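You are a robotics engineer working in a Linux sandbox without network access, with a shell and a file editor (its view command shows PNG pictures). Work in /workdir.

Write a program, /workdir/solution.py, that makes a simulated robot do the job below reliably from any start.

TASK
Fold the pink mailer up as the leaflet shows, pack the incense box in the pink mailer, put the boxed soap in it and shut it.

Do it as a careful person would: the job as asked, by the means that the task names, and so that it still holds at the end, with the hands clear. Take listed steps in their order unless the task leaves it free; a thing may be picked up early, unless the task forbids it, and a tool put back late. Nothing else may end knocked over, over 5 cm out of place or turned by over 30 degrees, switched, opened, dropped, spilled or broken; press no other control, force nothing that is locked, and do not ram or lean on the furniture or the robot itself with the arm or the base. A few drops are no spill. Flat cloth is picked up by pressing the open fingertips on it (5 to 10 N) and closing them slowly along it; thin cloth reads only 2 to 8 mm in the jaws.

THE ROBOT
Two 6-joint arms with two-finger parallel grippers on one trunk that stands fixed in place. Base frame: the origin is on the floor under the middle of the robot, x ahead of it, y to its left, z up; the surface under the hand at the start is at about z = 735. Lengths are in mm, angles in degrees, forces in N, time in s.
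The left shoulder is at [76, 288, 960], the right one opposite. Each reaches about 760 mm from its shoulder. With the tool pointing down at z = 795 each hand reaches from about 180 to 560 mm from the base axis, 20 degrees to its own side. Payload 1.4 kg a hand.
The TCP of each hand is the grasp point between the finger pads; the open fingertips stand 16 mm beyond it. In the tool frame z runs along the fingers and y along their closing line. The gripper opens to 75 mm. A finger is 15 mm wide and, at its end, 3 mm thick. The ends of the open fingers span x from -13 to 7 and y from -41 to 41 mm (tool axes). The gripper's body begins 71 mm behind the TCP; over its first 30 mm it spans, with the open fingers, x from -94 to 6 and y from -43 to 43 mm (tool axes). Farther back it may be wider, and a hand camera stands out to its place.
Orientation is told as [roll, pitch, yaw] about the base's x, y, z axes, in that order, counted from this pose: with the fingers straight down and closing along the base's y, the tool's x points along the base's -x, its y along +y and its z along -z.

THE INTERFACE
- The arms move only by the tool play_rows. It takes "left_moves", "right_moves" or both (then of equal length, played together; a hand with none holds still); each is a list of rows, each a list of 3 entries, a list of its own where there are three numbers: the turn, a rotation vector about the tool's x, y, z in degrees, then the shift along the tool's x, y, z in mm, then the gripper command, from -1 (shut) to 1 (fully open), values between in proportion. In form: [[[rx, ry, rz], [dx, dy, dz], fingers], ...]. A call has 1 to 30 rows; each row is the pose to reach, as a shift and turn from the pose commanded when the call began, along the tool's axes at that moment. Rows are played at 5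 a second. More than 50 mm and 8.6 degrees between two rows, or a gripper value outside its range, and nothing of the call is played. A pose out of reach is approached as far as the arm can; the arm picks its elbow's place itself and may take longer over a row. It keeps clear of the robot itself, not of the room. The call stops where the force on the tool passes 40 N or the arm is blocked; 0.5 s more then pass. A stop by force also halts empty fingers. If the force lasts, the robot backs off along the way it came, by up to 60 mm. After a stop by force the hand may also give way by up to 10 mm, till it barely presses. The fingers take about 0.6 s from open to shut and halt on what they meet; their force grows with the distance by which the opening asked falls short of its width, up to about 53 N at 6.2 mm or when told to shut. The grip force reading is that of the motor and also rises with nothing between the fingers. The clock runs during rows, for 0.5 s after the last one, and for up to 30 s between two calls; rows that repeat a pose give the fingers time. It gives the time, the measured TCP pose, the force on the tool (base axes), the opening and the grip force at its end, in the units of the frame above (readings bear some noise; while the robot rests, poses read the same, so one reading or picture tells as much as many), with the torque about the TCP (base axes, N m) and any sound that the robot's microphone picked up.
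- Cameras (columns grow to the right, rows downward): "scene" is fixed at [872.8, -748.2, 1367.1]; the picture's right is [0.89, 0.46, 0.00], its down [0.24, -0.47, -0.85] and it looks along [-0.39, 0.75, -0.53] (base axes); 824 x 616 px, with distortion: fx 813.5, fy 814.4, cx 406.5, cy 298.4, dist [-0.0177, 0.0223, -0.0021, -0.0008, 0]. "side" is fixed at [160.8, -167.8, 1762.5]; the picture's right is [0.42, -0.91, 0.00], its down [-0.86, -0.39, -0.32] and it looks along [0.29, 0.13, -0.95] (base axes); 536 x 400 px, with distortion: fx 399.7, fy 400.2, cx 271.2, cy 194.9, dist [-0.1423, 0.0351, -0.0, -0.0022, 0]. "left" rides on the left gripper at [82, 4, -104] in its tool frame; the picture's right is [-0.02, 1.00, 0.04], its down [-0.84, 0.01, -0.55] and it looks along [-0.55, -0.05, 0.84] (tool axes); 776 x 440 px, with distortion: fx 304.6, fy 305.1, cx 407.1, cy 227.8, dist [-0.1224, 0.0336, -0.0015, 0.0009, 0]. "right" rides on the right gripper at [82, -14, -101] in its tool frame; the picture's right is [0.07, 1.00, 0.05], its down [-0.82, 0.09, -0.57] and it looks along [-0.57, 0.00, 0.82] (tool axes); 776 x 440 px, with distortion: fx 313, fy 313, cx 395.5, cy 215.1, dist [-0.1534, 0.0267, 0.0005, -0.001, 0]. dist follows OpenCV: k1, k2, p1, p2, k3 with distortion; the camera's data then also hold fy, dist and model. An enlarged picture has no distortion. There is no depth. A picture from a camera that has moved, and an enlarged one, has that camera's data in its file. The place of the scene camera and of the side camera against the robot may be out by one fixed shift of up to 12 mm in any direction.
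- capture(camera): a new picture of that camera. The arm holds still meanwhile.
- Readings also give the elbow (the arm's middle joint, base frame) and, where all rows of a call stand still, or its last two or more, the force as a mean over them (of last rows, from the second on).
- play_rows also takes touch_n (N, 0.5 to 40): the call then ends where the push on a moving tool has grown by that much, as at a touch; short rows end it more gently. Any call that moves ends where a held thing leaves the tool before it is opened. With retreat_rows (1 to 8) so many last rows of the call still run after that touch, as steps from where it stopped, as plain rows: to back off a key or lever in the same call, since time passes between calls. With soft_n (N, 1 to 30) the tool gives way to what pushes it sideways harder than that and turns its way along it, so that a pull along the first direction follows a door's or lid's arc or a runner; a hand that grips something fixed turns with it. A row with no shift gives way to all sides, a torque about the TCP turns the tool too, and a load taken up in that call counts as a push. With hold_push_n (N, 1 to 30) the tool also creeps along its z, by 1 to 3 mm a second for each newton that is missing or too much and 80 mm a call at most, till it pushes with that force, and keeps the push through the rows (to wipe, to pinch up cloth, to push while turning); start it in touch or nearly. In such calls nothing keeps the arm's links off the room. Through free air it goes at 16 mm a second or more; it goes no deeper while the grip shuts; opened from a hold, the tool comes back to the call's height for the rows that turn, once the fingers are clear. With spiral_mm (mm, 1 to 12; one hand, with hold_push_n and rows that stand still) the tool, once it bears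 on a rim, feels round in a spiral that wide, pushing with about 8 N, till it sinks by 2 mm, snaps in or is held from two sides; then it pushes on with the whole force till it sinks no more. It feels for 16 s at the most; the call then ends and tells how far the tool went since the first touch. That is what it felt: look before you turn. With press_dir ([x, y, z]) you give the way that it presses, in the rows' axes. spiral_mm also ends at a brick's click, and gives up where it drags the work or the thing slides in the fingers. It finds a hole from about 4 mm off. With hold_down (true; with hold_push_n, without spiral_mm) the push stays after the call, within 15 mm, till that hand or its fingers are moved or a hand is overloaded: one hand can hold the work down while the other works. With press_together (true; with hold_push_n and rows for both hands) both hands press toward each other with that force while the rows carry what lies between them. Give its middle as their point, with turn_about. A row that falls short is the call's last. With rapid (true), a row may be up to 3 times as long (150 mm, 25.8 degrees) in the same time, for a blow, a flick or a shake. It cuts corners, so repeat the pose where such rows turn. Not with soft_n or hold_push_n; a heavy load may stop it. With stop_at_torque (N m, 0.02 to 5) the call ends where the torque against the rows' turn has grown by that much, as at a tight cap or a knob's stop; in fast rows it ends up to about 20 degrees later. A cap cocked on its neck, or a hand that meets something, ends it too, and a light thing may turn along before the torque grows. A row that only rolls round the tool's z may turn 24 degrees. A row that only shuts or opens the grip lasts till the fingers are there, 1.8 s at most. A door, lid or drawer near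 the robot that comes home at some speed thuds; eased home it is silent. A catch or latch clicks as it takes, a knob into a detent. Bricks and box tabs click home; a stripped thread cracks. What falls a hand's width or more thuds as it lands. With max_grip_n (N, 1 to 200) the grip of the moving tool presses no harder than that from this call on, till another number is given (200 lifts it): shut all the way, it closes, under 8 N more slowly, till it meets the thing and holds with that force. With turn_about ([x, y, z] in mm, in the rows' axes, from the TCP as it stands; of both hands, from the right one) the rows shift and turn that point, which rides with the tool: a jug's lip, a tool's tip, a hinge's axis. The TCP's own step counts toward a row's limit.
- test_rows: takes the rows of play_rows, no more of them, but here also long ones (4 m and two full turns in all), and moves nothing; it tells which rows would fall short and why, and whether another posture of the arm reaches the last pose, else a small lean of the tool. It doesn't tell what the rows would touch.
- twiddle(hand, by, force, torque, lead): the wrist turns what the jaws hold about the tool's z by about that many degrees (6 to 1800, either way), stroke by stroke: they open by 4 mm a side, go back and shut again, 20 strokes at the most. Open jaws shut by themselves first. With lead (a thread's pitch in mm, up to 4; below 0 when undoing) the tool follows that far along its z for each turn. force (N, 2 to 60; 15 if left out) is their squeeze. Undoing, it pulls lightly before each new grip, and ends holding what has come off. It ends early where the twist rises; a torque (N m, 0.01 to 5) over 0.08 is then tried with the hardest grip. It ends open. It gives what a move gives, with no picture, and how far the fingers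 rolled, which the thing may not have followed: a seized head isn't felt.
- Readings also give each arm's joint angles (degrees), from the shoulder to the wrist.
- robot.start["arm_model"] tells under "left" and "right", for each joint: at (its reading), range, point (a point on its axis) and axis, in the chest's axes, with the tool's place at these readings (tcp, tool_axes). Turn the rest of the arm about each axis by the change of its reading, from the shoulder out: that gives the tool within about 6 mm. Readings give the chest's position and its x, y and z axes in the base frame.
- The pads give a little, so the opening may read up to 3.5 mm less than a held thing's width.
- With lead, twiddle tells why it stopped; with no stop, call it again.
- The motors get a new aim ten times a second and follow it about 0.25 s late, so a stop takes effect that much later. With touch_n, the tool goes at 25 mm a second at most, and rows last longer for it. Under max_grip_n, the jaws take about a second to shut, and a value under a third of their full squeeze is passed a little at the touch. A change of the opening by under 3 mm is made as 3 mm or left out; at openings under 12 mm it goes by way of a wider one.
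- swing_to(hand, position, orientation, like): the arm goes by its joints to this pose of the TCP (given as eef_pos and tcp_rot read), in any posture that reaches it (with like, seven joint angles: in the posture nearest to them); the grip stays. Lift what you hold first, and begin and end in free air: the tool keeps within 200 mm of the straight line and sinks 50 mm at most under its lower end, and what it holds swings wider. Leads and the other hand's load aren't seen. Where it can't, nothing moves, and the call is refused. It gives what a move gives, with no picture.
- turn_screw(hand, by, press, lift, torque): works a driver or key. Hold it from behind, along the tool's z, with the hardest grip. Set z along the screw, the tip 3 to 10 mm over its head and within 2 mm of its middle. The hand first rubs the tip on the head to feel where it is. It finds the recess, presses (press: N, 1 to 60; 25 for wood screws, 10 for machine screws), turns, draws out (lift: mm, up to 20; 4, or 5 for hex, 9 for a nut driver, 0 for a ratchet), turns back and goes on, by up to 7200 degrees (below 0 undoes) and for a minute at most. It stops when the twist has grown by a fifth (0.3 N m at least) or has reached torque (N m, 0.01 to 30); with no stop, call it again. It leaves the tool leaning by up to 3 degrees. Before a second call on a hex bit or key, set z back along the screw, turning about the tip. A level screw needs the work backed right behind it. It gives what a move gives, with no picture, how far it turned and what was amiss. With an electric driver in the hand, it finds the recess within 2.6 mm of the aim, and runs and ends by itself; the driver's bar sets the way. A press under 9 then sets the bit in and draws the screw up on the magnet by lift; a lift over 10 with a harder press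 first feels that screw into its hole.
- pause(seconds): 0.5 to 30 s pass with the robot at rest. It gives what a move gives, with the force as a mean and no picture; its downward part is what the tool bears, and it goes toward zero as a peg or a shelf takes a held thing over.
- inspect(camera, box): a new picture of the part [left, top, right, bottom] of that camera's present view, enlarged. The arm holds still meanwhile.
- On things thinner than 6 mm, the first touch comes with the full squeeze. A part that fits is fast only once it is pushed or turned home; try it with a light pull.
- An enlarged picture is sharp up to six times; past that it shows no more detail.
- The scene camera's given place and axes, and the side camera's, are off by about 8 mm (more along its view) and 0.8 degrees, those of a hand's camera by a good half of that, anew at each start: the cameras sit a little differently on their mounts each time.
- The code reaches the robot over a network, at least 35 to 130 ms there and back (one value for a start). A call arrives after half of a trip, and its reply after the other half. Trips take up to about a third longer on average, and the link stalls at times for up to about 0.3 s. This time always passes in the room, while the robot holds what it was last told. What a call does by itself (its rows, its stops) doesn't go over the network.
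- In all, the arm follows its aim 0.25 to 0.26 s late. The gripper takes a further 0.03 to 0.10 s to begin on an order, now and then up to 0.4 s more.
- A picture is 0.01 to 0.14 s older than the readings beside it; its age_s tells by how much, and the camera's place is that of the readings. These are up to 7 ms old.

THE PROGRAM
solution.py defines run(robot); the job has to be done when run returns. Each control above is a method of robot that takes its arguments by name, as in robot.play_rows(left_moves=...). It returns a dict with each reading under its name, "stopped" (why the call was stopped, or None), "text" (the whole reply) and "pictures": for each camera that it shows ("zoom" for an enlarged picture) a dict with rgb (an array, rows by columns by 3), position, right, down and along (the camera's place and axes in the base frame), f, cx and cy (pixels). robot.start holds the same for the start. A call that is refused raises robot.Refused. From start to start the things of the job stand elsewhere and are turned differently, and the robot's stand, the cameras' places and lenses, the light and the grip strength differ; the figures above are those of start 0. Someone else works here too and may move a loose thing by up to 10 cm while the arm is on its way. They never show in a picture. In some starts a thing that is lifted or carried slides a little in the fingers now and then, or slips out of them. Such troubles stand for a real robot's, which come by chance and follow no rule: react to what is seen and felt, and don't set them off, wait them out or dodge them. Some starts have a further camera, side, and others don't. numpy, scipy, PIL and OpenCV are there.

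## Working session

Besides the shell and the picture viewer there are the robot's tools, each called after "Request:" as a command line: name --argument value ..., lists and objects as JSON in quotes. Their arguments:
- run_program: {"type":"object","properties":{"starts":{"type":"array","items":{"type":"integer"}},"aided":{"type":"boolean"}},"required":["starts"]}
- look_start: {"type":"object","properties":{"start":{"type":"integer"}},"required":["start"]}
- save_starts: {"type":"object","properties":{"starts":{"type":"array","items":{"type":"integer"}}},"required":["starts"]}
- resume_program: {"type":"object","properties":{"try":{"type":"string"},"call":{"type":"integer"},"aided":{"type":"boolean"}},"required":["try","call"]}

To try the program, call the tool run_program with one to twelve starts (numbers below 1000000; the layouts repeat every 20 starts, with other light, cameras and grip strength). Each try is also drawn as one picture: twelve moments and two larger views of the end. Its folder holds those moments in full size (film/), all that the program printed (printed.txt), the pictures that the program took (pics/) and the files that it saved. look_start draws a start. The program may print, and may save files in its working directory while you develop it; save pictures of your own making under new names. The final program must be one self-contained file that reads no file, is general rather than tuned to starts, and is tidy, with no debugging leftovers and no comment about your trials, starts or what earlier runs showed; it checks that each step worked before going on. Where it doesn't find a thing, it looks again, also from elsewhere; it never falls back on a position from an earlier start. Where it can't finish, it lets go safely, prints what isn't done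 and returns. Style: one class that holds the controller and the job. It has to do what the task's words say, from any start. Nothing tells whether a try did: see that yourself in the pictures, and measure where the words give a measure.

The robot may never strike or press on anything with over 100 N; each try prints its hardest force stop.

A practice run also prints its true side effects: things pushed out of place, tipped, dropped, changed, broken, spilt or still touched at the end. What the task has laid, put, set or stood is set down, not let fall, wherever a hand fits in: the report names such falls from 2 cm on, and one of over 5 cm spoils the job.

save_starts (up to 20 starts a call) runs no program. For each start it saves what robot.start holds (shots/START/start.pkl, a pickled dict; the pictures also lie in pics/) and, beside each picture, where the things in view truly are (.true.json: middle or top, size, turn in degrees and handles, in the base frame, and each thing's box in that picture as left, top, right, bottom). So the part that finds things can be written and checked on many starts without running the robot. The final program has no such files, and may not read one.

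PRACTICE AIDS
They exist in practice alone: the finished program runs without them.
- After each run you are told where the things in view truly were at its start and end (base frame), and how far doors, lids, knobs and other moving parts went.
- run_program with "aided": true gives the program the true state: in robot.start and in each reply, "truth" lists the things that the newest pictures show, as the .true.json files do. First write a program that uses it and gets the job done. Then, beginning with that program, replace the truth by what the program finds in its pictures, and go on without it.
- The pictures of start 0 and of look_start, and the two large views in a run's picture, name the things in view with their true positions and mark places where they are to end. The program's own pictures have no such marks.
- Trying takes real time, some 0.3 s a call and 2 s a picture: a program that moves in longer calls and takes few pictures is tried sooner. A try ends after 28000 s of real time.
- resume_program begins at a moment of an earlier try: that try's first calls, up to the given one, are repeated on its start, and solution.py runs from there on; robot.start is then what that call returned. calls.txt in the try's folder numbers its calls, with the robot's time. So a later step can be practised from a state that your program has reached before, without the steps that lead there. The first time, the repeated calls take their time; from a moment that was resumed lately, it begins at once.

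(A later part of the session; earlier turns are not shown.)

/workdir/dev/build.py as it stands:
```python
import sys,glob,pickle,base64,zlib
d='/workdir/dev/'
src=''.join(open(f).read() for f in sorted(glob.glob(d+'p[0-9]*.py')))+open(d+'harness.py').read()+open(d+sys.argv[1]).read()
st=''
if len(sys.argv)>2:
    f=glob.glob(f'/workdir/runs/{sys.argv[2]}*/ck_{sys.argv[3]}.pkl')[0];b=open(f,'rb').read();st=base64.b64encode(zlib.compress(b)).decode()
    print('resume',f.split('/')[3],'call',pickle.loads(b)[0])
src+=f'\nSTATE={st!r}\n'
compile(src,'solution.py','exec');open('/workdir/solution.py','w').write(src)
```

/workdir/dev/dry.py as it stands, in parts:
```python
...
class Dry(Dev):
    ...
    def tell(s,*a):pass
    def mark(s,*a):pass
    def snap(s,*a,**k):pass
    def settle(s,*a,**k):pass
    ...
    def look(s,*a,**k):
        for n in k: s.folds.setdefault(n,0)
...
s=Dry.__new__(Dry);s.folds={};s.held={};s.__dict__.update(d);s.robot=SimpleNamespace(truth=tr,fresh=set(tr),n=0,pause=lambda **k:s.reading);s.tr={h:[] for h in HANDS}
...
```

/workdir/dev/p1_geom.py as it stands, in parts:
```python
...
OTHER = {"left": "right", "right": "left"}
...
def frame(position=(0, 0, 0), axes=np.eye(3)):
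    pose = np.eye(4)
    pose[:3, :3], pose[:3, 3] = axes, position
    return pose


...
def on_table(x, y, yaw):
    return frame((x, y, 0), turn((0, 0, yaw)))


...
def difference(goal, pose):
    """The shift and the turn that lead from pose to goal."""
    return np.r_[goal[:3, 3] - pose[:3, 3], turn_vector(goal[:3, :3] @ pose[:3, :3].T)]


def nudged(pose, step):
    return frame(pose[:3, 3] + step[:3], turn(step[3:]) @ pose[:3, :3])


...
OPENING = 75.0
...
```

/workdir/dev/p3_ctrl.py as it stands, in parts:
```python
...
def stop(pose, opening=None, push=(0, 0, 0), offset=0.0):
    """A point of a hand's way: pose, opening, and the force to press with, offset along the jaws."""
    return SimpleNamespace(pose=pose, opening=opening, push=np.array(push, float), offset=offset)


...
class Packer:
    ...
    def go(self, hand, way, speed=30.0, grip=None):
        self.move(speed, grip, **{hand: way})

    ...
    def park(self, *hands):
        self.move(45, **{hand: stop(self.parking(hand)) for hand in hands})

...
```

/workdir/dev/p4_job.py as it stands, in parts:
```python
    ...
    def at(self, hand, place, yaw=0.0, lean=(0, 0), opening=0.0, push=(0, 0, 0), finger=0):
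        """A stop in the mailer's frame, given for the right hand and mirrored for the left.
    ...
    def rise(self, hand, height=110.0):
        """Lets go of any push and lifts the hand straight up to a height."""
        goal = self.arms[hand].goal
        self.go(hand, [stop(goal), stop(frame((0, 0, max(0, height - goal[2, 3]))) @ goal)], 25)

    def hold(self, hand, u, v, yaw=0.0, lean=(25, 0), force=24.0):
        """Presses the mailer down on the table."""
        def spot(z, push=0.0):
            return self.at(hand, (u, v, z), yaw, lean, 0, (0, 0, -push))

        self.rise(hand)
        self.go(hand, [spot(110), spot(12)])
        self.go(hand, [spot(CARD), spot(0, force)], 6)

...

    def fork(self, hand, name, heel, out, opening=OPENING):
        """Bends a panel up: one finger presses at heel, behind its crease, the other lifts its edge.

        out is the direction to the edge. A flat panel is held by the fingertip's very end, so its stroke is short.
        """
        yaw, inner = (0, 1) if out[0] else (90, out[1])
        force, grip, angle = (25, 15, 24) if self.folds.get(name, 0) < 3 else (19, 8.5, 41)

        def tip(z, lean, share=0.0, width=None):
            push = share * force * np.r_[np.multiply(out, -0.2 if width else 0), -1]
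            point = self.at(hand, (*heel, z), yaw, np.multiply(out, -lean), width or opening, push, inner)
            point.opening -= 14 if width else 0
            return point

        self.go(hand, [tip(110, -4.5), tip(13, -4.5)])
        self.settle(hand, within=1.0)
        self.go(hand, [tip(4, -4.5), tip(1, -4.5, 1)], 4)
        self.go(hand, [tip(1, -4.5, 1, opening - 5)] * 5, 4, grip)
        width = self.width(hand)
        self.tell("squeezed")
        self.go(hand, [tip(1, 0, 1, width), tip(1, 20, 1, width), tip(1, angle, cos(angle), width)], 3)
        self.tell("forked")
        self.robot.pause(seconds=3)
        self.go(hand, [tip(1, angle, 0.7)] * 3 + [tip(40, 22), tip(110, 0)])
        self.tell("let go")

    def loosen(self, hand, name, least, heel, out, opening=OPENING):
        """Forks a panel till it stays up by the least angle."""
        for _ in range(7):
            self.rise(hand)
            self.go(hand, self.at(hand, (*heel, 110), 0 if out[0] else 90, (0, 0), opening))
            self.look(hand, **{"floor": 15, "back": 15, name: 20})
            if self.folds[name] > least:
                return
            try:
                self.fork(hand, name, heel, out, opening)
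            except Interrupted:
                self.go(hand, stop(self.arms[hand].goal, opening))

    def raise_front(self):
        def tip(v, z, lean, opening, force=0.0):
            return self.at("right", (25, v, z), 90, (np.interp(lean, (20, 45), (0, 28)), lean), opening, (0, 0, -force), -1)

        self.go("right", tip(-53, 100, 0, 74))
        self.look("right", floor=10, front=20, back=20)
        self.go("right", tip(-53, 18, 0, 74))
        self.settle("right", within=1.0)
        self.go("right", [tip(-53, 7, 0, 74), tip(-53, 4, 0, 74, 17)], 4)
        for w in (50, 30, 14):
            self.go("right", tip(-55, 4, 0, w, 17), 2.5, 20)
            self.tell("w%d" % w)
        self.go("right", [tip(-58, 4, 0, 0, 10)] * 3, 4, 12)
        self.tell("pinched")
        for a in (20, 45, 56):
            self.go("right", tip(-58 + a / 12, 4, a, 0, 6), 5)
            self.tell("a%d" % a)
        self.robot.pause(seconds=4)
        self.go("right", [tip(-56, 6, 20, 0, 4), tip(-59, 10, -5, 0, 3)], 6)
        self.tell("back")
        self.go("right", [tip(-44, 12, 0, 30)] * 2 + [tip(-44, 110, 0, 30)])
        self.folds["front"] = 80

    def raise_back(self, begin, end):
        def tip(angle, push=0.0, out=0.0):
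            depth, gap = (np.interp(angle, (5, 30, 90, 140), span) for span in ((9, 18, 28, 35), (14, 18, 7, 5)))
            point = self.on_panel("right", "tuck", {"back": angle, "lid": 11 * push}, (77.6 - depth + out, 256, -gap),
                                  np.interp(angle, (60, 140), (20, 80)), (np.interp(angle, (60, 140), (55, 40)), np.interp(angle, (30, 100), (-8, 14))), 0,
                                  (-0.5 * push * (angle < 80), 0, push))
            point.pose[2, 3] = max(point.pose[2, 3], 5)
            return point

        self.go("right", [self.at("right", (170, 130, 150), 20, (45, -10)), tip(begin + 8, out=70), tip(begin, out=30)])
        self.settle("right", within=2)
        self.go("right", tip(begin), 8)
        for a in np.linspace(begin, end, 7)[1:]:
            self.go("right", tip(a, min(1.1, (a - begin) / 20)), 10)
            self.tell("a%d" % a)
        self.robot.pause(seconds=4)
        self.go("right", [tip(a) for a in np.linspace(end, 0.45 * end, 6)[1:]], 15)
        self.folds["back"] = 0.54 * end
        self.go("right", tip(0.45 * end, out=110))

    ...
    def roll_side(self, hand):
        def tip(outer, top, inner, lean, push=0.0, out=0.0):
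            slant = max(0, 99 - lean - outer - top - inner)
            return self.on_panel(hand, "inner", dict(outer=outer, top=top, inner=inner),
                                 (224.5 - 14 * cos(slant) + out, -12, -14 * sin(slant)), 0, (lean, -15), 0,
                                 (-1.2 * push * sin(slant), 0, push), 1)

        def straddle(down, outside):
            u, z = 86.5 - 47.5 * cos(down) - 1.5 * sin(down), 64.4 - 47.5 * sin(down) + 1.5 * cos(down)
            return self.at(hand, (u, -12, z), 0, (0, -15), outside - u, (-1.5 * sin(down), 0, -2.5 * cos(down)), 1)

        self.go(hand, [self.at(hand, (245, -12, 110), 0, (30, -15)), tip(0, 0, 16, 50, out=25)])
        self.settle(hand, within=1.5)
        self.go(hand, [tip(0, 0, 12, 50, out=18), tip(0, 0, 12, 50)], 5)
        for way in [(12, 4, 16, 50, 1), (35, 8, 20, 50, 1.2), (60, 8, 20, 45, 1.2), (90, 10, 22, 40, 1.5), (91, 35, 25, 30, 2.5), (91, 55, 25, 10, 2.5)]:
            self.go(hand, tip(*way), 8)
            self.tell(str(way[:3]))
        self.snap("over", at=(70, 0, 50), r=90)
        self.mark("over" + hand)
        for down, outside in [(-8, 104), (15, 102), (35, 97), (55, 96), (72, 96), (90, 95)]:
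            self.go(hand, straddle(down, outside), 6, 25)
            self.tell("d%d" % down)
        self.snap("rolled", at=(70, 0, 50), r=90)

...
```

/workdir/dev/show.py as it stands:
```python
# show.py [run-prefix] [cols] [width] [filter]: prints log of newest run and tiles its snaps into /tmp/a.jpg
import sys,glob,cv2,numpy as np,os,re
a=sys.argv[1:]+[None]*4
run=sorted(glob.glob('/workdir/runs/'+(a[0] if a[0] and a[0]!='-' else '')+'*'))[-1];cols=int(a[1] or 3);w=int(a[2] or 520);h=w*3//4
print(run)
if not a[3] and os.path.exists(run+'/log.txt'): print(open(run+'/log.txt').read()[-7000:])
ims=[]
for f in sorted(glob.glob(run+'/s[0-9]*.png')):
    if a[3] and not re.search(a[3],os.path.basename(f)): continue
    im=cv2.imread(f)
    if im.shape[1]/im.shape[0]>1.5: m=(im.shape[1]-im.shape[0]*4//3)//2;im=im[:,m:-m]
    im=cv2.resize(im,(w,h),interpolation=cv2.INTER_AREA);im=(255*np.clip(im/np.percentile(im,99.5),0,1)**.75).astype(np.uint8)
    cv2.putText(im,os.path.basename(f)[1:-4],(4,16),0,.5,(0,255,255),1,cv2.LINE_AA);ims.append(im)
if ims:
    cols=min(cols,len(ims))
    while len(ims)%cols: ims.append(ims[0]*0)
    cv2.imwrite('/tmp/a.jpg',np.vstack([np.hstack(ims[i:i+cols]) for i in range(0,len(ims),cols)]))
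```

Request:
resume_program --try "033_start14" --call 167 --aided true

```text
start 14: the program ran to its end; ended at 375 s after 76 calls; force stops 0; side effects: mailer left side is still touched; picture: runs/034_start14/film.png
truly, at the start (base frame, mm): pink mailer middle [419.0, -46.0, 745.0], turned -113.0 degrees; incense box middle [421.0, 310.0, 753.0], turned -90.0 degrees; pink mailer inside top [422.0, -47.0, 747.0], turned -113.0 degrees; boxed soap middle [439.0, -341.0, 754.0], turned -99.0 degrees; pink mailer left front ear middle [383.0, 96.0, 745.0], turned to -0.0 degrees (shut 90.0, open 0.0); pink mailer front wall middle [336.0, -10.0, 745.0], turned to 0.0 degrees (shut 90.0, open 0.0); pink mailer left outer wall middle [468.0, 69.0, 745.0], turned to -0.0 degrees (shut 90.0, open 0.0); pink mailer left wall top middle [482.0, 101.0, 745.0], turned to 0.0 degrees (shut 90.0, open 0.0); pink mailer left inner wall middle [496.0, 133.0, 745.0], turned to 0.0 degrees (shut 90.0, open 0.0); pink mailer right front ear middle [291.0, -117.0, 745.0], turned to -0.0 degrees (shut 90.0, open 0.0); pink mailer left back ear middle [547.0, 26.0, 745.0], turned to 0.0 degrees (shut 90.0, open 0.0); pink mailer back wall middle [502.0, -82.0, 745.0], turned to -0.0 degrees (shut 90.0, open 0.0); pink mailer right outer wall middle [369.0, -160.0, 745.0], turned to -0.0 degrees (shut 90.0, open 0.0); pressing board middle [466.0, 69.0, 638.0], turned -89.0 degrees; pink mailer right wall top middle [355.0, -192.0, 745.0], turned to 0.0 degrees (shut 90.0, open 0.0); pink mailer right back ear middle [454.0, -188.0, 745.0], turned to 0.0 degrees (shut 90.0, open 0.0)
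truly, at the end (base frame, mm): pink mailer middle [373.0, 2.0, 745.0], turned -94.0 degrees; incense box middle [421.0, 310.0, 753.0], turned -90.0 degrees; pink mailer inside top [377.0, 1.0, 747.0], turned -94.0 degrees; boxed soap middle [439.0, -341.0, 754.0], turned -99.0 degrees; pink mailer left wall top middle [385.0, 161.0, 745.0], turned to 0.9 degrees (shut 90.0, open 0.0); pink mailer left outer wall middle [382.0, 126.0, 745.0], turned to -0.0 degrees (shut 90.0, open 0.0); pink mailer left inner wall middle [387.0, 195.0, 746.0], turned to 0.0 degrees (shut 90.0, open 0.0); pink mailer left front ear middle [310.0, 123.0, 772.0], turned to -0.0 degrees (shut 90.0, open 0.0); pink mailer left back ear middle [453.0, 112.0, 773.0], turned to -1.3 degrees (shut 90.0, open 0.0); pink mailer right inner wall middle [359.0, -192.0, 746.0], turned to -0.0 degrees (shut 90.0, open 0.0); pink mailer right wall top middle [362.0, -158.0, 745.0], turned to 0.9 degrees (shut 90.0, open 0.0); pink mailer right front ear middle [318.0, -86.0, 784.0], turned to 87.0 degrees (shut 90.0, open 0.0); pink mailer right outer wall middle [364.0, -123.0, 745.0], turned to -0.0 degrees (shut 90.0, open 0.0); pink mailer right back ear middle [413.0, -96.0, 783.0], turned to 80.0 degrees (shut 90.0, open 0.0); pink mailer right lid wing middle [464.0, -111.0, 859.0], turned to -0.1 degrees (shut 90.0, open 0.0); pink mailer left lid wing middle [479.0, 99.0, 859.0], turned to 0.0 degrees (shut 90.0, open 0.0)
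truly, parts that move: pink mailer left front ear turns from 90 (shut) to 0 (open) degrees: -0 at the start, -0 to -0 on the way, -0 at the end; pink mailer front wall turns from 90 (shut) to 0 (open) degrees: 0 at the start, 0 to 131.2 on the way, 64.1 at the end; pink mailer left outer wall turns from 90 (shut) to 0 (open) degrees: -0 at the start, -0.1 to 2.2 on the way, -0 at the end; pink mailer left wall top turns from 90 (shut) to 0 (open) degrees: 0 at the start, 0 to 0.9 on the way, 0.9 at the end; pink mailer left inner wall turns from 90 (shut) to 0 (open) degrees: 0 at the start, 0 to 0 on the way, 0 at the end; pink mailer right front ear turns from 90 (shut) to 0 (open) degrees: -0 at the start, -2.2 to 150.7 on the way, 87 at the end; pink mailer left back ear turns from 90 (shut) to 0 (open) degrees: 0 at the start, -5 to 0 on the way, -1.3 at the end; pink mailer back wall turns from 90 (shut) to 0 (open) degrees: -0 at the start, -0 to 138 on the way, 67.2 at the end
```

```bash
cd /workdir && python3 dev/show.py - 3 600
```

```text
/workdir/runs/034_start14
look 225 {'x': 352.7, 'y': -2.4, 'yaw': -96.0, 'floor': 1.4, 'front': 19.2, 'back': 18.9}
w50 [363, 0, 745] y-96 t0 F:28 B:17 Rbe:1 | R 26.4,-89.1,1.2 e 1.4,-9.1,-2.8 F -2,-2,14 w55.4 g6
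w30 F:56 | R 26.8,-78.7,0.5 e 1.8,-8.7,-3.5 F -2,-2,16 w35.3 g3
w14 [362, 0, 745] y-96 t0 F:74 | R 26.7,-70.2,0.3 e 1.7,-8.2,-3.7 F 2,-2,15 w17.6 g3
pinched [362, -1, 745] y-96 t0 F:90 | R 27.2,-61.6,1.4 e 2.2,-3.6,-2.6 F -2,-1,8 w2.3 g14
a20 [375, 1, 747] y-97 t2 F:102 | R 23.5,-49.2,6.6 e -1.5,7.1,2.6 F 1,-1,6 w3.1 g13
a45 [389, -28, 748] y-104 t2 F:118 Rfe:-2 Ro:2 Rt:1 | R 42.7,-35.5,6.9 e 17.7,18.7,2.9 F -1,4,17 w9.4 g11
a56 [384, -23, 748] y-104 t2 F:131 Ro:1 | R 37.8,-39.1,10.6 e 12.8,14.3,6.6 F 3,1,11 w8.4 g13
back [366, 0, 745] y-96 t0 F:85 | R 28.0,-57.9,6.7 e 3.0,1.1,-3.3 F -1,2,5 w2.7 g9
front [370, -1, 764] y-96 t18 F:76 B:18 | R 27.0,-57.9,111.1 e 2.0,1.1,1.1 F -0,-0,-1 w29.8 g0
== mark front call 182 t 261.9
look 426 {'x': 356.0, 'y': -3.7, 'yaw': -96.5, 'front': 70.9, 'back': 17.4, 'floor': 17.6}
look 215 {'x': 358.6, 'y': -3.4, 'yaw': -97.1, 'front': 76.1, 'back': 17.3}
== mark held call 189 t 272.3
a23 [369, 0, 745] y-97 t0 B:26 lid:1 | L -39.1,-12.9,0.8 e 0.2,-5.0,0.8 F -0,-1,19 w0.0 g41 | R 66.8,238.5,70.5 e 4.9,-3.7,-6.7 F 1,3,-0 w0.0 g0
a34 [371, 1, 745] y-95 t0 B:39 lid:5 | R 62.6,211.5,116.8 e 3.8,-4.3,-5.9 F 1,3,-0 w0.0 g0
a46 [372, 1, 745] y-95 t0 B:48 lid:8 | L -40.1,-12.0,0.7 e -0.8,-4.0,0.7 F -1,0,19 w0.0 g41 | R 62.5,183.9,142.9 e 5.6,-3.3,-9.3 F 1,3,-1 w0.0 g0
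a57 [373, 2, 745] y-94 t0 B:60 | R 61.4,151.0,165.6 e 6.4,-2.3,-9.5 F 2,4,-1 w0.0 g0
a68 B:72 | R 57.5,115.4,184.8 e 4.4,-0.1,-5.7 F 2,3,1 w0.0 g0
a80 B:84 | R 54.0,73.6,194.8 e 2.7,-1.7,-3.1 F 0,3,0 w0.0 g0
b2 B:41 lid:1 | R 171.3,228.8,100.6 e 2.7,-0.3,-1.8 F -0,0,0 w0.0 g0
== mark b2 call 201 t 297.6
a51 [373, 2, 749] y-94 t2 B:57 lid:2 Lo:2 | L -152.5,-17.7,-0.9 e -2.5,-2.7,-0.9 F -1,0,26 w0.0 g42 | R 53.9,173.0,158.3 e -2.1,-2.5,-3.0 F 1,2,-1 w0.0 g0
a70 B:76 lid:5 Lbe:-1 | R 54.1,109.1,186.1 e 1.1,-1.9,-5.6 F 1,-0,-1 w0.0 g0
a88 [373, 2, 748] y-94 t2 B:94 lid:6 | R 50.4,43.3,194.3 e 0.6,-1.4,-3.5 F 0,3,1 w0.0 g0
a107 [373, 2, 745] y-94 t0 B:112 Lo:-0 | R 46.9,-17.9,181.9 e -0.3,-0.1,-0.7 F -1,3,1 w0.0 g0
a125 B:130 | R 44.4,-72.1,147.5 e -0.2,-0.3,-0.9 F 0,2,0 w0.0 g0
a144 B:138 lid:20 tuck:1 Lbe:-4 | R 42.0,-106.3,98.7 e -0.6,5.5,-0.1 F 1,2,2 w0.0 g0
back B:79 lid:8 Lbe:-1 Rbe:-1 | R 165.7,157.8,173.1 e 1.9,3.1,-1.1 F -1,-5,0 w0.0 g0
== mark back call 219 t 335.1
a0 Rbe:17 | R 131.6,64.6,26.2 e -0.4,-3.5,-1.1 F 2,2,-2 w0.0 g0
a30 [373, 2, 746] y-94 t0 Rbe:42 | R 126.8,42.4,28.6 e -1.9,0.5,0.1 F 1,1,-1 w0.0 g0
a60 [373, 2, 745] y-94 t0 B:86 Rbe:70 | R 112.3,22.9,30.0 e -2.6,-2.4,0.9 F 2,2,-1 w0.0 g0
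a90 B:78 Rbe:93 | R 92.0,17.7,31.1 e -2.5,-0.3,1.2 F 2,0,1 w0.0 g0
a115 B:73 Rbe:116 | R 72.2,26.9,36.7 e -4.2,3.8,2.9 F 1,-2,2 w0.0 g0
a145 B:67 Rbe:139 | R 56.3,43.7,36.7 e -1.9,5.2,2.2 F 1,-1,-1 w0.0 g0
ear Rbe:80 | R 176.5,24.9,99.3 e -0.3,1.5,0.1 F -0,-0,-1 w0.0 g0
a0 Rfe:6 | R 132.4,-63.2,29.3 e 0.4,4.9,2.0 F -1,-1,0 w0.0 g0
a30 F:88 Rfe:18 | R 129.4,-43.5,30.3 e 0.7,-1.6,1.8 F -1,-3,1 w0.0 g0
a60 Rfe:52 | R 116.4,-29.2,29.4 e 1.5,-3.8,0.3 F 1,-1,0 w0.0 g0
a90 F:76 Rfe:93 | R 94.9,-17.9,31.1 e 0.4,0.1,1.1 F 2,-1,-0 w0.0 g0
a115 F:70 Rfe:120 | R 76.2,-25.4,34.1 e -0.1,-2.2,0.3 F 1,1,0 w0.0 g0
a145 F:64 Rfe:151 | R 60.0,-43.1,33.3 e 1.8,-4.6,-1.1 F 1,1,-1 w0.0 g0
ear Rfe:87 | R 179.0,-24.1,100.5 e 2.2,-0.7,1.2 F -1,-0,-2 w0.0 g0
ears
== mark ears call 243 t 375.2
real time 221 calls 243
```

View /tmp/a.jpg

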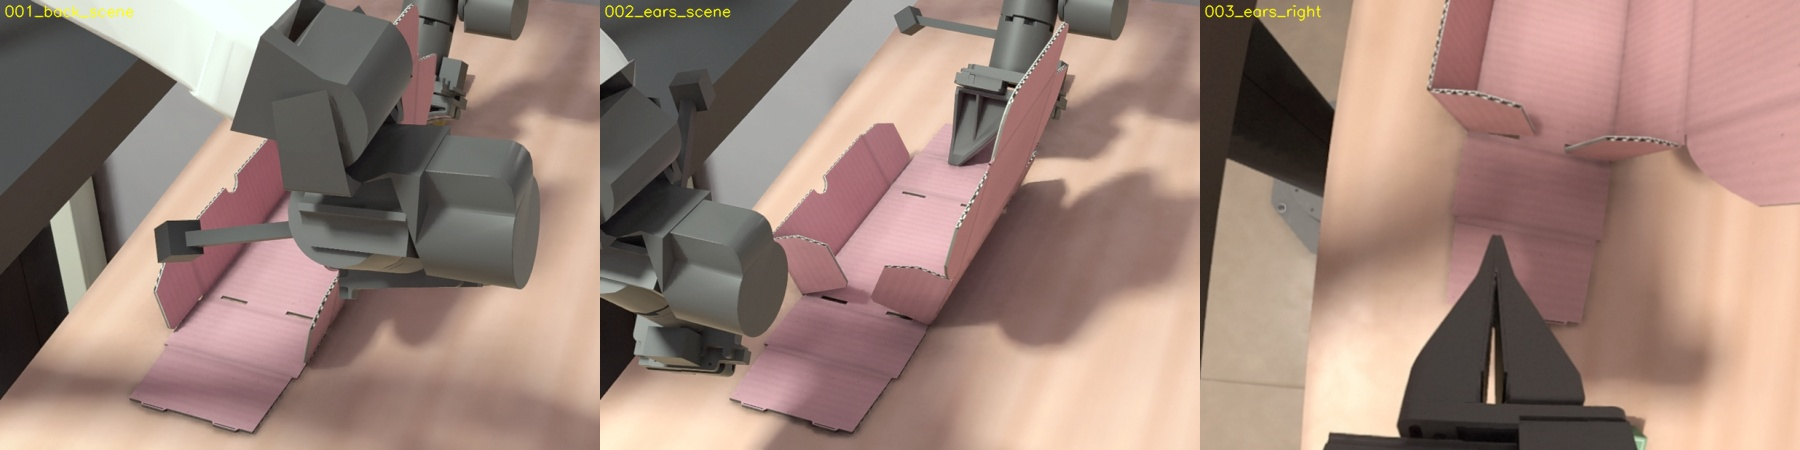

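```bash
cd /workdir
cat > dev/e.py <<'E'
def experiment(s):
    s.go('right',s.at('right',(150,-20,130),60)); s.look('right',front=20,back=20,lid=10,**{'right front ear':15,'right back ear':15})
    def f(v,z=45,p=0): return s.at('right',(60,v,z),90,(10,0),0,(0,p,0))
    s.go('right',[f(-105,110),f(-105)]); s.go('right',f(-63,45,1),6); s.tell('pushed'); s.robot.pause(seconds=3); s.go('right',f(-105),6); s.tell('free'); s.go('right',f(-105,110))
    s.folds['front']=76
    s.raise_back(60,92); s.tell('back'); s.folds['back']=79; s.mark('re')
    s.go('right',s.at('right',(230,-20,130),0))
    s.loosen('right','right inner',17,(158,-12),(1,0),74); s.mark('inner')
    s.hold('left',35,-20,60,(25,-5),14); s.look('right',front=10,back=10); s.mark('held')
    s.roll_side('right')
E
python3 dev/build.py e.py 034 ears && python3 dev/dry.py 30 6 | cut -c1-200
```

```text
resume 034_start14 call 243
experiment:953 :: R~front 1 f- @0/1
experiment:953 :: R~front 1 f- @0/1
raise_back:794<experiment:955 :: R~tuck 4 f+ @0/1
raise_back:796<experiment:955 :: R~tuck 3 f+ @0/1
raise_back:796<experiment:955 :: R~tuck 2 f+ @0/1
raise_back:796<experiment:955 :: R~tuck 0 f+ @0/1
raise_back:796<experiment:955 :: R~tuck 2 f+ @0/1
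raise_back:796<experiment:955 :: R~tuck 5 f+ @0/1
raise_back:799<experiment:955 :: R~tuck 1 f+ @0/5
fork:735<loosen:756 :: R~right wing 5 f+ @1/2
fork:741<loosen:756 :: R~right wing 0 wrist @1/3 | R~tuck 0 wrist @2/3 | R~lid 1 wrist @1/3
fork:744<loosen:756 :: R~lid 1 wrist @0/5 | R~tuck 0 wrist @3/5 | R~right wing 1 body @3/5
fork:735<loosen:756 :: R~right wing 5 f+ @1/2
fork:738<loosen:756 :: R~right inner 1 f- @4/5
fork:741<loosen:756 :: R~right inner 1 f- @1/3 | R~right wing 0 body @2/3 | R~tuck 0 wrist @1/3 | R~lid 0 wrist @2/3 | R~right back ear 1 f+ @2/3
fork:744<loosen:756 :: R~lid 0 wrist @0/5 | R~tuck 1 wrist @3/5 | R~right wing 1 body @3/5
roll_side:834<experiment:959 :: shelf 27  @1/2
roll_side:836<experiment:959 :: shelf 28  @0/2
roll_side:838<experiment:959 :: shelf 30  @0/1
roll_side:838<experiment:959 :: shelf 31  @0/1
roll_side:838<experiment:959 :: shelf 39  @0/1
roll_side:838<experiment:959 :: arms 22 f-/f+ @0/1
roll_side:838<experiment:959 :: arms 4 body/f+ @0/1
roll_side:843<experiment:959 :: arms 1 body/f+ @0/1
roll_side:843<experiment:959 :: arms 1 body/f+ @0/1 | R~right front ear 5 f- @0/1
roll_side:843<experiment:959 :: arms 1 body/f+ @0/1 | R~right front ear 1 f- @0/1
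roll_side:843<experiment:959 :: arms 1 body/f+ @0/1 | R~right front ear 0 f- @0/1
roll_side:843<experiment:959 :: arms 8 wrist/wrist @0/1 | R~right front ear 1 f- @0/1
roll_side:843<experiment:959 :: arms 13 wrist/wrist @0/1 | R~right front ear 1 f- @0/1
dry: rows 316 calls 49
```

```bash
cd /workdir && python3 - <<'E'
p='dev/p4_job.py';s=open(p).read()
a=s.index('    def raise_front');b=s.index('    def raise_back')
s=s[:a]+'''    def at_front(self, hand, v, z, opening, force=0.0, lean=0.0):
        """A stop astride the front wall, told by the end of the inner finger."""
        return self.at(hand, (25, v, z), 90, (np.interp(lean, (20, 45), (0, 28)), lean), opening, (0, 0, -force), -1)

    def take_front(self, hand):
        """Closes the hand on the front wall, which sets the wall upright."""
        low = self.folds["front"] < 50
        opening, force = (74, 17) if low else (55, 0)
        self.go(hand, [self.at_front(hand, -53, z, opening) for z in (110, 18)])
        self.settle(hand, within=1.0)
        if low:
            self.go(hand, [self.at_front(hand, -53, 7, opening), self.at_front(hand, -53, 4, opening, force)], 4)
        for width in (50, 30, 14):
            self.go(hand, self.at_front(hand, -55, 4 if low else 9, width, force), 2.5, 20)
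        self.go(hand, [self.at_front(hand, -57, 7, 0)] * 3, 4, 20)
        self.folds["front"] = 90
        self.tell("pinched")

    def leave_front(self, hand):
        self.go(hand, [self.at_front(hand, -50, 10, 36)] * 3 + [self.at_front(hand, -50, 110, 36)])
        self.folds["front"] = 78

    def slide_mailer(self, hand, goal):
        """With the front wall in the hand, slides the mailer to a new place."""
        step, begin = difference(goal, self.mailer), self.mailer
        way = []
        for t in np.linspace(0, 1, 9)[1:]:
            self.mailer = nudged(begin, t * step)
            way.append(self.at_front(hand, -57, 8, 0))
        self.go(hand, way, 10)
        self.settle(hand, within=2)

    def crease_front(self, hand):
        self.go(hand, [self.at_front(hand, -58 + lean / 12, 4, 0, 6, lean) for lean in (0, 20, 45, 56)], 5)
        self.tell("creased")
        self.robot.pause(seconds=4)
        self.go(hand, [self.at_front(hand, -56, 6, 0, 4, 20), self.at_front(hand, -57, 8, 0)], 6)

'''+s[b:]
s=s.replace("def fork(self, hand, name, heel, out, opening=OPENING):","def fork(self, hand, name, heel, out, opening=OPENING, roll=0):")
s=s.replace("yaw, np.multiply(out, -lean), width","yaw, np.multiply(out, -lean) + (0, roll), width")
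s=s.replace("def loosen(self, hand, name, least, heel, out, opening=OPENING):","def loosen(self, hand, name, least, heel, out, opening=OPENING, roll=0):").replace("self.fork(hand, name, heel, out, opening)","self.fork(hand, name, heel, out, opening, roll)").replace("0 if out[0] else 90, (0, 0), opening))","0 if out[0] else 90, (0, roll), opening))")
s=s.replace('''        self.snap("over", at=(70, 0, 50), r=90)
''','''        self.snap("over", at=(70, 0, 50), r=90)
        self.rise(OTHER[hand]); self.park(OTHER[hand])
''').replace("(91, 55, 25, 10, 2.5)]","(91, 55, 30, 25, 2.5)]")
open(p,'w').write(s)
E
cat > dev/e.py <<'E'
def experiment(s):
    s.go('right',s.at('right',(150,-20,130),60)); s.look('right',front=20,back=20,lid=10,**{'right front ear':15,'right back ear':15})
    s.raise_back(60,92); s.tell('back'); s.folds['back']=79
    s.rise('left'); s.park('left'); s.go('right',s.at('right',(200,-50,130),60))
    s.take_front('right'); s.slide_mailer('right',on_table(410,0,-90)); s.leave_front('right'); s.tell('slid'); s.mark('slid')
    s.loosen('right','right inner',7,(158,-35),(1,0),74,-14); s.mark('inner')
    s.hold('left',35,-20,50,(28,-5),14); s.look('right',front=10,back=10); s.mark('held')
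    s.roll_side('right')
E
python3 dev/build.py e.py 034 ears && python3 dev/dry.py 30 6 | grep -v tuck.*f+ | cut -c1-200
```

```text
resume 034_start14 call 243
take_front:773<experiment:970 :: R~front 6 f- @0/1
take_front:773<experiment:970 :: R~front 6 f- @0/1
take_front:773<experiment:970 :: R~front 0 f+ @0/1
take_front:774<experiment:970 :: R~front 1 f+ @0/3
slide_mailer:789<experiment:970 :: R~front 0 f- @6/8
fork:738<loosen:756 :: R~right inner 1 f- @2/5
fork:741<loosen:756 :: R~right inner 1 f- @0/3 | R~right front ear 0 f+ @2/3 | R~right back ear 1 f+ @2/3
fork:744<loosen:756 :: R~right front ear 1 f+ @2/5
roll_side:853<experiment:973 :: arms 30 body/f+ @0/1
rise:699<roll_side:856 :: arms 24 body/body @1/2
roll_side:859<experiment:973 :: R~right front ear 5 f- @0/1
roll_side:859<experiment:973 :: R~right front ear 1 f- @0/1
roll_side:859<experiment:973 :: R~right front ear 1 f- @0/1
roll_side:859<experiment:973 :: R~right front ear 0 f- @0/1
roll_side:859<experiment:973 :: R~right front ear 0 f- @0/1
dry: rows 363 calls 56
```

```bash
cd /workdir && sed -i "s/'right inner',7,/'right inner',5.5,/" dev/e.py && python3 dev/build.py e.py 034 ears
```

```text
resume 034_start14 call 243
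```

Request:
resume_program --try "034_start14" --call 243 --aided true

```text
start 14: the program ran to its end; ended at 486 s after 65 calls; force stops 1, the hardest at 40 N; side effects: none; picture: runs/035_start14/film.png
truly, at the start (base frame, mm): pink mailer middle [419.0, -46.0, 745.0], turned -113.0 degrees; incense box middle [421.0, 310.0, 753.0], turned -90.0 degrees; pink mailer inside top [422.0, -47.0, 747.0], turned -113.0 degrees; boxed soap middle [439.0, -341.0, 754.0], turned -99.0 degrees; pink mailer left front ear middle [383.0, 96.0, 745.0], turned to -0.0 degrees (shut 90.0, open 0.0); pink mailer front wall middle [336.0, -10.0, 745.0], turned to 0.0 degrees (shut 90.0, open 0.0); pink mailer left outer wall middle [468.0, 69.0, 745.0], turned to -0.0 degrees (shut 90.0, open 0.0); pink mailer left wall top middle [482.0, 101.0, 745.0], turned to 0.0 degrees (shut 90.0, open 0.0); pink mailer left inner wall middle [496.0, 133.0, 745.0], turned to 0.0 degrees (shut 90.0, open 0.0); pink mailer right front ear middle [291.0, -117.0, 745.0], turned to -0.0 degrees (shut 90.0, open 0.0); pink mailer left back ear middle [547.0, 26.0, 745.0], turned to 0.0 degrees (shut 90.0, open 0.0); pink mailer back wall middle [502.0, -82.0, 745.0], turned to -0.0 degrees (shut 90.0, open 0.0); pink mailer right outer wall middle [369.0, -160.0, 745.0], turned to -0.0 degrees (shut 90.0, open 0.0); pressing board middle [466.0, 69.0, 638.0], turned -89.0 degrees; pink mailer right wall top middle [355.0, -192.0, 745.0], turned to 0.0 degrees (shut 90.0, open 0.0); pink mailer right back ear middle [454.0, -188.0, 745.0], turned to 0.0 degrees (shut 90.0, open 0.0)
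truly, at the end (base frame, mm): pink mailer middle [437.0, 10.0, 745.0], turned -92.0 degrees; incense box middle [421.0, 310.0, 753.0], turned -90.0 degrees; pink mailer inside top [441.0, 10.0, 747.0], turned -92.0 degrees; boxed soap middle [439.0, -341.0, 754.0], turned -99.0 degrees; pink mailer front wall middle [370.0, 12.0, 775.0], turned to 74.9 degrees (shut 90.0, open 0.0); pink mailer right inner wall middle [431.0, -181.0, 758.0], turned to 25.0 degrees (shut 90.0, open 0.0); pink mailer left front ear middle [374.0, 129.0, 774.0], turned to -0.0 degrees (shut 90.0, open 0.0); pink mailer left outer wall middle [441.0, 135.0, 745.0], turned to 0.0 degrees (shut 90.0, open 0.0); pink mailer right wall top middle [432.0, -149.0, 745.0], turned to -0.2 degrees (shut 90.0, open 0.0); pink mailer back wall middle [503.0, 8.0, 776.0], turned to 78.4 degrees (shut 90.0, open 0.0); pink mailer left back ear middle [507.0, 124.0, 775.0], turned to -1.2 degrees (shut 90.0, open 0.0); pink mailer left wall top middle [443.0, 170.0, 745.0], turned to 0.7 degrees (shut 90.0, open 0.0); pink mailer right outer wall middle [433.0, -115.0, 745.0], turned to 0.0 degrees (shut 90.0, open 0.0); pink mailer right front ear middle [393.0, -80.0, 781.0], turned to 87.0 degrees (shut 90.0, open 0.0); pink mailer lid middle [514.0, 8.0, 864.0], turned to 7.0 degrees (shut 90.0, open 0.0); pink mailer right back ear middle [474.0, -85.0, 780.0], turned to 80.0 degrees (shut 90.0, open 0.0)
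truly, parts that move: pink mailer left front ear turns from 90 (shut) to 0 (open) degrees: -0 at the start, -0 to -0 on the way, -0 at the end; pink mailer front wall turns from 90 (shut) to 0 (open) degrees: 0 at the start, 0 to 131.2 on the way, 74.9 at the end; pink mailer left outer wall turns from 90 (shut) to 0 (open) degrees: -0 at the start, -0.1 to 2.2 on the way, 0 at the end; pink mailer left wall top turns from 90 (shut) to 0 (open) degrees: 0 at the start, 0 to 0.9 on the way, 0.7 at the end; pink mailer left inner wall turns from 90 (shut) to 0 (open) degrees: 0 at the start, 0 to 0 on the way, -0 at the end; pink mailer right front ear turns from 90 (shut) to 0 (open) degrees: -0 at the start, -2.2 to 150.7 on the way, 87 at the end; pink mailer left back ear turns from 90 (shut) to 0 (open) degrees: 0 at the start, -5 to 0 on the way, -1.2 at the end; pink mailer back wall turns from 90 (shut) to 0 (open) degrees: -0 at the start, -0 to 138 on the way, 78.4 at the end
EXC
```

```bash
cd /workdir && python3 dev/show.py - 3 600
```

```text
/workdir/runs/035_start14
look 302 {'x': 361.4, 'y': -2.7, 'yaw': -94.2, 'front': 64.5, 'back': 69.6, 'lid': 4.3, 'right front ear': 83.4, 'right back ear': 82.7}
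a65 [373, 2, 745] y-94 t0 F:64 B:67 lid:8 tuck:1 Lbe:-1 Rfe:87? Rbe:80 | L -151.9,-12.9,-1.0 e -2.3,-2.5,-1.0 F -1,2,24 w0.0 g41 | R 53.5,144.0,176.5 e -0.2,-3.0,-1.9 F -0,5,-0 w0.0 g0
a70 B:71 | R 52.9,118.1,187.0 e 0.1,-4.7,-1.5 F -1,2,-1 w0.0 g0
a76 B:78 | R 50.5,92.5,193.1 e -1.4,-4.9,-1.9 F -1,3,1 w0.0 g0
a81 B:85 | R 50.5,66.0,195.8 e -0.6,-5.4,-2.3 F -0,2,1 w0.0 g0
a86 B:91 | R 50.4,45.5,195.7 e 0.2,-5.8,-2.5 F 0,3,1 w0.0 g0
a92 B:92 lid:13 | R 49.7,28.5,194.3 e 0.4,-3.8,-2.2 F -1,4,0 w0.0 g0
back B:79 lid:8 | R 170.7,219.0,118.7 e 3.0,0.7,0.0 F -1,-4,0 w0.0 g0
pinched [374, 1, 745] y-94 t0 F:90 B:76 | R 26.8,-57.7,8.3 e 1.8,-0.7,1.3 F 1,-1,0 w2.5 g20
slid [424, 4, 745] y-90 t0 F:76 B:73 lid:7 | R 22.7,-65.0,109.2 e -2.3,3.0,-0.8 F 1,-1,-0 w36.5 g0
== mark slid call 274 t 429.4
look 272 {'x': 414.8, 'y': -0.3, 'yaw': -90.6, 'floor': -0.7, 'back': 74.0, 'right inner': 2.3}
squeezed [424, 3, 745] y-90 t0 | R 194.7,-40.5,-1.5 e 2.3,-5.5,0.2 F 3,1,24 w67.0 g9
forked Rt:4 Ri:24 | R 187.1,-39.1,13.4 e -1.5,-4.1,-1.2 F 5,-1,21 w65.9 g12
let go Rt:0 Ri:8 | R 195.9,-36.4,110.3 e 0.9,-1.4,0.3 F 0,2,0 w73.9 g0
look 214 {'x': 410.1, 'y': -1.7, 'yaw': -89.8, 'floor': 15.0, 'back': 87.0, 'right inner': 4.5}
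squeezed [423, 0, 745] y-90 t0 | R 196.2,-38.3,-0.3 e 3.9,-3.3,1.4 F 4,-0,19 w64.7 g8
forked [434, 10, 745] y-93 t0 B:78 Rfe:91 Rbe:84 Ri:51 | R 175.5,-34.6,23.7 e -7.0,0.4,1.5 F 4,-3,14 w54.2 g8
let go [437, 11, 745] y-92 t0 F:75 B:79 Rfe:87 Rbe:80 Ri:25 | R 195.2,-36.2,110.2 e 0.2,-1.2,0.2 F -1,2,0 w74.1 g0
look 208 {'x': 424.8, 'y': 7.3, 'yaw': -91.8, 'floor': 15.0, 'back': 93.1, 'right inner': 18.5}
== mark inner call 302 t 476.1
look 177 {'x': 425.6, 'y': 7.4, 'yaw': -91.9, 'front': 80.5, 'back': 94.7}
== mark held call 306 t 482.8
  ! 307 play_rows {'stopped': 'stopped in row 9 (right hand): the force on the tool passed its limit at 40 N (the readings are from after the stop);
 -15)), tip(0, 0, 16, 50, out=25)])
    ~~~~~~~^^^^^^^^^^^^^^^^^^^^^^^^^^^^^^^^^^^^^^^^^^^^^^^^^^^^^^^^^^^^^^^^^^^^^^^^^^^^^^^^^
  File "solution.py", line 554, in go
    self.move(speed, grip, **{hand: way})
    ~~~~~~~~~^^^^^^^^^^^^^^^^^^^^^^^^^^^^
  File "solution.py", line 525, in move
    self.play(commands, {"max_grip_n": grip} if grip else {})
    ~~~~~~~~~^^^^^^^^^^^^^^^^^^^^^^^^^^^^^^^^^^^^^^^^^^^^^^^^
  File "solution.py", line 551, in play
    raise Interrupted
<run_path>.Interrupted

real time 135 calls 308
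```

```bash
cd /workdir && ls runs/035_start14/film | tail -4; python3 -c "
import cv2
im=cv2.imread('runs/035_start14/film.png');cv2.imwrite('/tmp/a.jpg',im[600:])"
```

```text
08_406s.png
09_427s.png
10_475s.png
11_486s.png
```

View /tmp/a.jpg

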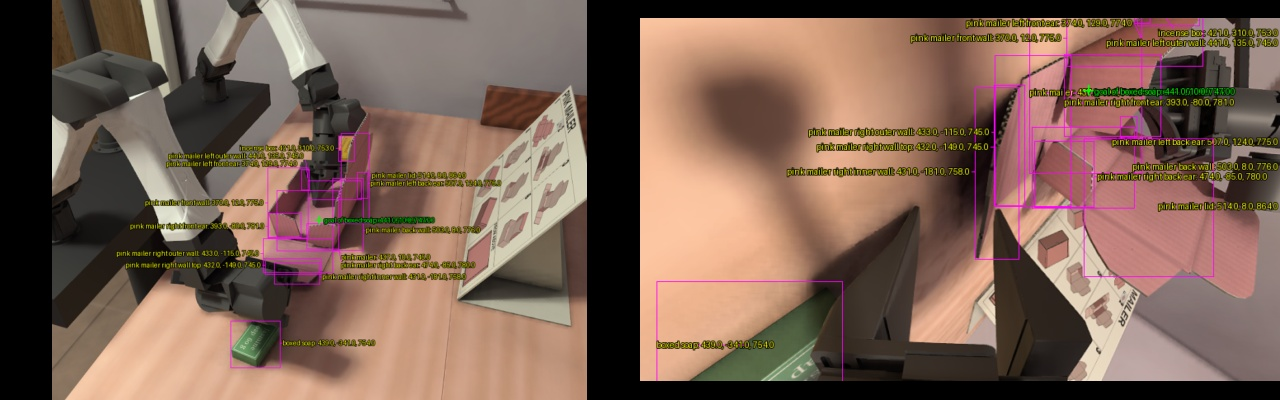

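```bash
cd /workdir && python3 - <<'E'
p='dev/p4_job.py';s=open(p).read()
s=s.replace('''    def hold(self,''','''    def approach(self, hand, point, height=110.0, within=1.5):
        """Goes over a stop at a safe height, sets the jaws there, and comes down to it."""
        above = stop(frame((0, 0, max(0, height - point.pose[2, 3]))) @ point.pose, point.opening)
        self.go(hand, above, 35, 200)
        self.go(hand, above)
        self.go(hand, point)
        self.settle(hand, within=within)

    def hold(self,''')
s=s.replace('''        self.go(hand, [self.at(hand, (245, -12, 110), 0, (30, -15)), tip(0, 0, 16, 50, out=25)])
        self.settle(hand, within=1.5)
''','''        self.approach(hand, tip(0, 0, 16, 50, out=25))
''')
open(p,'w').write(s)
E
cat > dev/e.py <<'E'
def experiment(s):
    s.folds.update(floor=0,back=79,front=75); s.look('right',front=10,back=10)
    s.roll_side('right')
E
python3 dev/build.py e.py 035 held && python3 dev/dry.py 30 6 | grep -v tuck.*f+ | cut -c1-200
```

```text
resume 035_start14 call 306
approach:704<roll_side:857 :: L~tuck 2 wrist @0/1
approach:705<roll_side:857 :: L~tuck 2 wrist @0/1
approach:706<roll_side:857 :: L~tuck 2 wrist @0/1
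roll_side:858<experiment:975 :: L~tuck 2 wrist @0/2
roll_side:860<experiment:975 :: L~tuck 2 wrist @0/1
roll_side:860<experiment:975 :: L~tuck 2 wrist @0/1
roll_side:860<experiment:975 :: L~tuck 2 wrist @0/1
roll_side:860<experiment:975 :: L~tuck 2 wrist @0/1
roll_side:860<experiment:975 :: L~tuck 2 wrist @0/1
rise:699<roll_side:863 :: arms 25 body/body @1/2 | L~tuck 0 wrist @1/2
roll_side:866<experiment:975 :: R~right front ear 6 f- @0/1
roll_side:866<experiment:975 :: R~right front ear 1 f- @0/1
roll_side:866<experiment:975 :: R~right front ear 0 f- @0/1
roll_side:866<experiment:975 :: R~right front ear 1 f- @0/1
roll_side:866<experiment:975 :: R~right front ear 0 f- @0/1
dry: rows 88 calls 18
```

Request:
resume_program --try "035_start14" --call 306 --aided true

```text
start 14: the program ran to its end; ended at 515 s after 24 calls; force stops 0; side effects: mailer right inner is still touched; mailer lid is still touched; picture: runs/036_start14/film.png
truly, at the start (base frame, mm): pink mailer middle [419.0, -46.0, 745.0], turned -113.0 degrees; incense box middle [421.0, 310.0, 753.0], turned -90.0 degrees; pink mailer inside top [422.0, -47.0, 747.0], turned -113.0 degrees; boxed soap middle [439.0, -341.0, 754.0], turned -99.0 degrees; pink mailer left front ear middle [383.0, 96.0, 745.0], turned to -0.0 degrees (shut 90.0, open 0.0); pink mailer front wall middle [336.0, -10.0, 745.0], turned to 0.0 degrees (shut 90.0, open 0.0); pink mailer left outer wall middle [468.0, 69.0, 745.0], turned to -0.0 degrees (shut 90.0, open 0.0); pink mailer left wall top middle [482.0, 101.0, 745.0], turned to 0.0 degrees (shut 90.0, open 0.0); pink mailer left inner wall middle [496.0, 133.0, 745.0], turned to 0.0 degrees (shut 90.0, open 0.0); pink mailer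 right front ear middle [291.0, -117.0, 745.0], turned to -0.0 degrees (shut 90.0, open 0.0); pink mailer left back ear middle [547.0, 26.0, 745.0], turned to 0.0 degrees (shut 90.0, open 0.0); pink mailer back wall middle [502.0, -82.0, 745.0], turned to -0.0 degrees (shut 90.0, open 0.0); pink mailer right outer wall middle [369.0, -160.0, 745.0], turned to -0.0 degrees (shut 90.0, open 0.0); pressing board middle [466.0, 69.0, 638.0], turned -89.0 degrees; pink mailer right wall top middle [355.0, -192.0, 745.0], turned to 0.0 degrees (shut 90.0, open 0.0); pink mailer right back ear middle [454.0, -188.0, 745.0], turned to 0.0 degrees (shut 90.0, open 0.0)
truly, at the end (base frame, mm): pink mailer middle [447.0, 4.0, 745.0], turned -88.0 degrees; incense box middle [421.0, 310.0, 753.0], turned -90.0 degrees; pink mailer inside top [451.0, 4.0, 747.0], turned -88.0 degrees; boxed soap middle [439.0, -341.0, 754.0], turned -99.0 degrees; pink mailer right inner wall middle [450.0, -76.0, 808.0], turned to 104.9 degrees (shut 90.0, open 0.0); pink mailer right wall top middle [451.0, -106.0, 809.0], turned to 8.8 degrees (shut 90.0, open 0.0); pink mailer right front ear middle [402.0, -64.0, 776.0], turned to 151.5 degrees (shut 90.0, open 0.0); pink mailer right outer wall middle [450.0, -98.0, 776.0], turned to 74.4 degrees (shut 90.0, open 0.0); pink mailer right back ear middle [495.0, -62.0, 776.0], turned to 147.0 degrees (shut 90.0, open 0.0); pink mailer front wall middle [388.0, 2.0, 776.0], turned to 89.0 degrees (shut 90.0, open 0.0); pink mailer right lid wing middle [509.0, -99.0, 866.0], turned to -0.1 degrees (shut 90.0, open 0.0); pink mailer lid middle [505.0, 6.0, 865.0], turned to 4.1 degrees (shut 90.0, open 0.0); pink mailer back wall middle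 [507.0, 6.0, 777.0], turned to 88.4 degrees (shut 90.0, open 0.0); pink mailer tuck flap middle [501.0, 6.0, 951.0], turned to 1.3 degrees (shut 90.0, open 0.0); pink mailer left lid wing middle [502.0, 111.0, 866.0], turned to 0.0 degrees (shut 90.0, open 0.0); pink mailer left front ear middle [384.0, 119.0, 775.0], turned to -0.0 degrees (shut 90.0, open 0.0)
truly, parts that move: pink mailer left front ear turns from 90 (shut) to 0 (open) degrees: -0 at the start, -0 to -0 on the way, -0 at the end; pink mailer front wall turns from 90 (shut) to 0 (open) degrees: 0 at the start, 0 to 90 on the way, 89 at the end; pink mailer left outer wall turns from 90 (shut) to 0 (open) degrees: -0 at the start, -0.1 to -0 on the way, -0 at the end; pink mailer left wall top turns from 90 (shut) to 0 (open) degrees: 0 at the start, 0 to 0.9 on the way, 0.7 at the end; pink mailer left inner wall turns from 90 (shut) to 0 (open) degrees: 0 at the start, 0 to 0 on the way, -0 at the end; pink mailer right front ear turns from 90 (shut) to 0 (open) degrees: -0 at the start, -0 to 151.5 on the way, 151.5 at the end; pink mailer left back ear turns from 90 (shut) to 0 (open) degrees: 0 at the start, -1.3 to 0 on the way, -1.2 at the end; pink mailer back wall turns from 90 (shut) to 0 (open) degrees: -0 at the start, -0 to 92.3 on the way, 88.4 at the end
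```

```bash
cd /workdir && python3 dev/show.py - 3 600
```

```text
/workdir/runs/036_start14
look 213 {'x': 426.5, 'y': 7.5, 'yaw': -92.1, 'front': 74.6, 'back': 80.2}
(12, 4, 16) [437, 11, 745] y-92 t0 F:75 B:79 lid:7 tuck:1? Lbe:-1 Rfe:87 Rbe:80 Ro:8 Rt:4 Ri:31 | L -35.9,-24.8,1.8 e -1.4,-2.8,1.8 F -0,-0,16 w0.0 g41 | R 204.4,-13.3,38.5 e -0.7,-1.3,1.3 F 1,0,-0 w0.0 g46
(35, 8, 20) Ro:29 Rt:7 Ri:39 | R 172.5,-12.2,84.0 e -0.2,-0.2,0.1 F 1,2,-1 w0.0 g46
(60, 8, 20) Ro:51 Rt:9 Ri:43 | R 128.6,-11.3,111.5 e -1.9,0.7,1.8 F 0,1,-1 w0.0 g46
(90, 10, 22) B:77 Rbe:87 Ro:83 Ri:41 | R 68.1,-12.6,111.9 e -0.1,-0.6,-0.3 F 1,-0,0 w0.0 g45
(91, 35, 25) Rfe:91 Rbe:91 Ro:91 Rt:12 Ri:52 | R 45.6,-13.0,95.3 e -1.8,-1.0,1.1 F 2,-2,2 w0.0 g46
(91, 55, 30) Ri:76 | R 40.0,-12.9,72.9 e 0.8,-0.9,-0.1 F 2,-2,1 w0.0 g46
over
== mark overright call 323 t 506.7
d-8 [437, 0, 745] y-91 t0 Rfe:80 Rbe:80 Ro:46 Rt:10 Ri:103 | R 76.6,-12.0,71.4 e 4.7,-0.0,-1.1 F 1,1,2 w64.0 g0
d15 Rfe:83 Rbe:81 Ri:106 | R 75.3,-12.2,67.2 e 4.2,-0.2,13.6 F 1,-0,10 w61.1 g0
d35 Rfe:92 Rbe:90 Ro:50 | R 75.6,-12.6,66.2 e 3.7,-0.6,27.8 F 2,-3,18 w50.6 g1
d55 F:80 B:80 Rfe:127 Rbe:124 Ro:66 | R 65.8,-12.3,64.8 e -11.2,-0.3,38.4 F 0,-4,16 w38.9 g0
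d72 [438, 1, 745] y-91 t0 F:87 B:87 lid:5 Rfe:147 Rbe:143 Ro:73 Ri:105 | R 62.7,-11.3,62.5 e -20.5,0.7,42.8 F -0,-4,21 w26.7 g0
d90 [447, 4, 745] y-88 t0 F:89 B:88 lid:4 Rfe:152 Rbe:147 Ro:74 | R 65.2,0.6,62.3 e -24.8,12.6,45.4 F -0,-3,17 w10.7 g0
rolled
real time 46 calls 330
```

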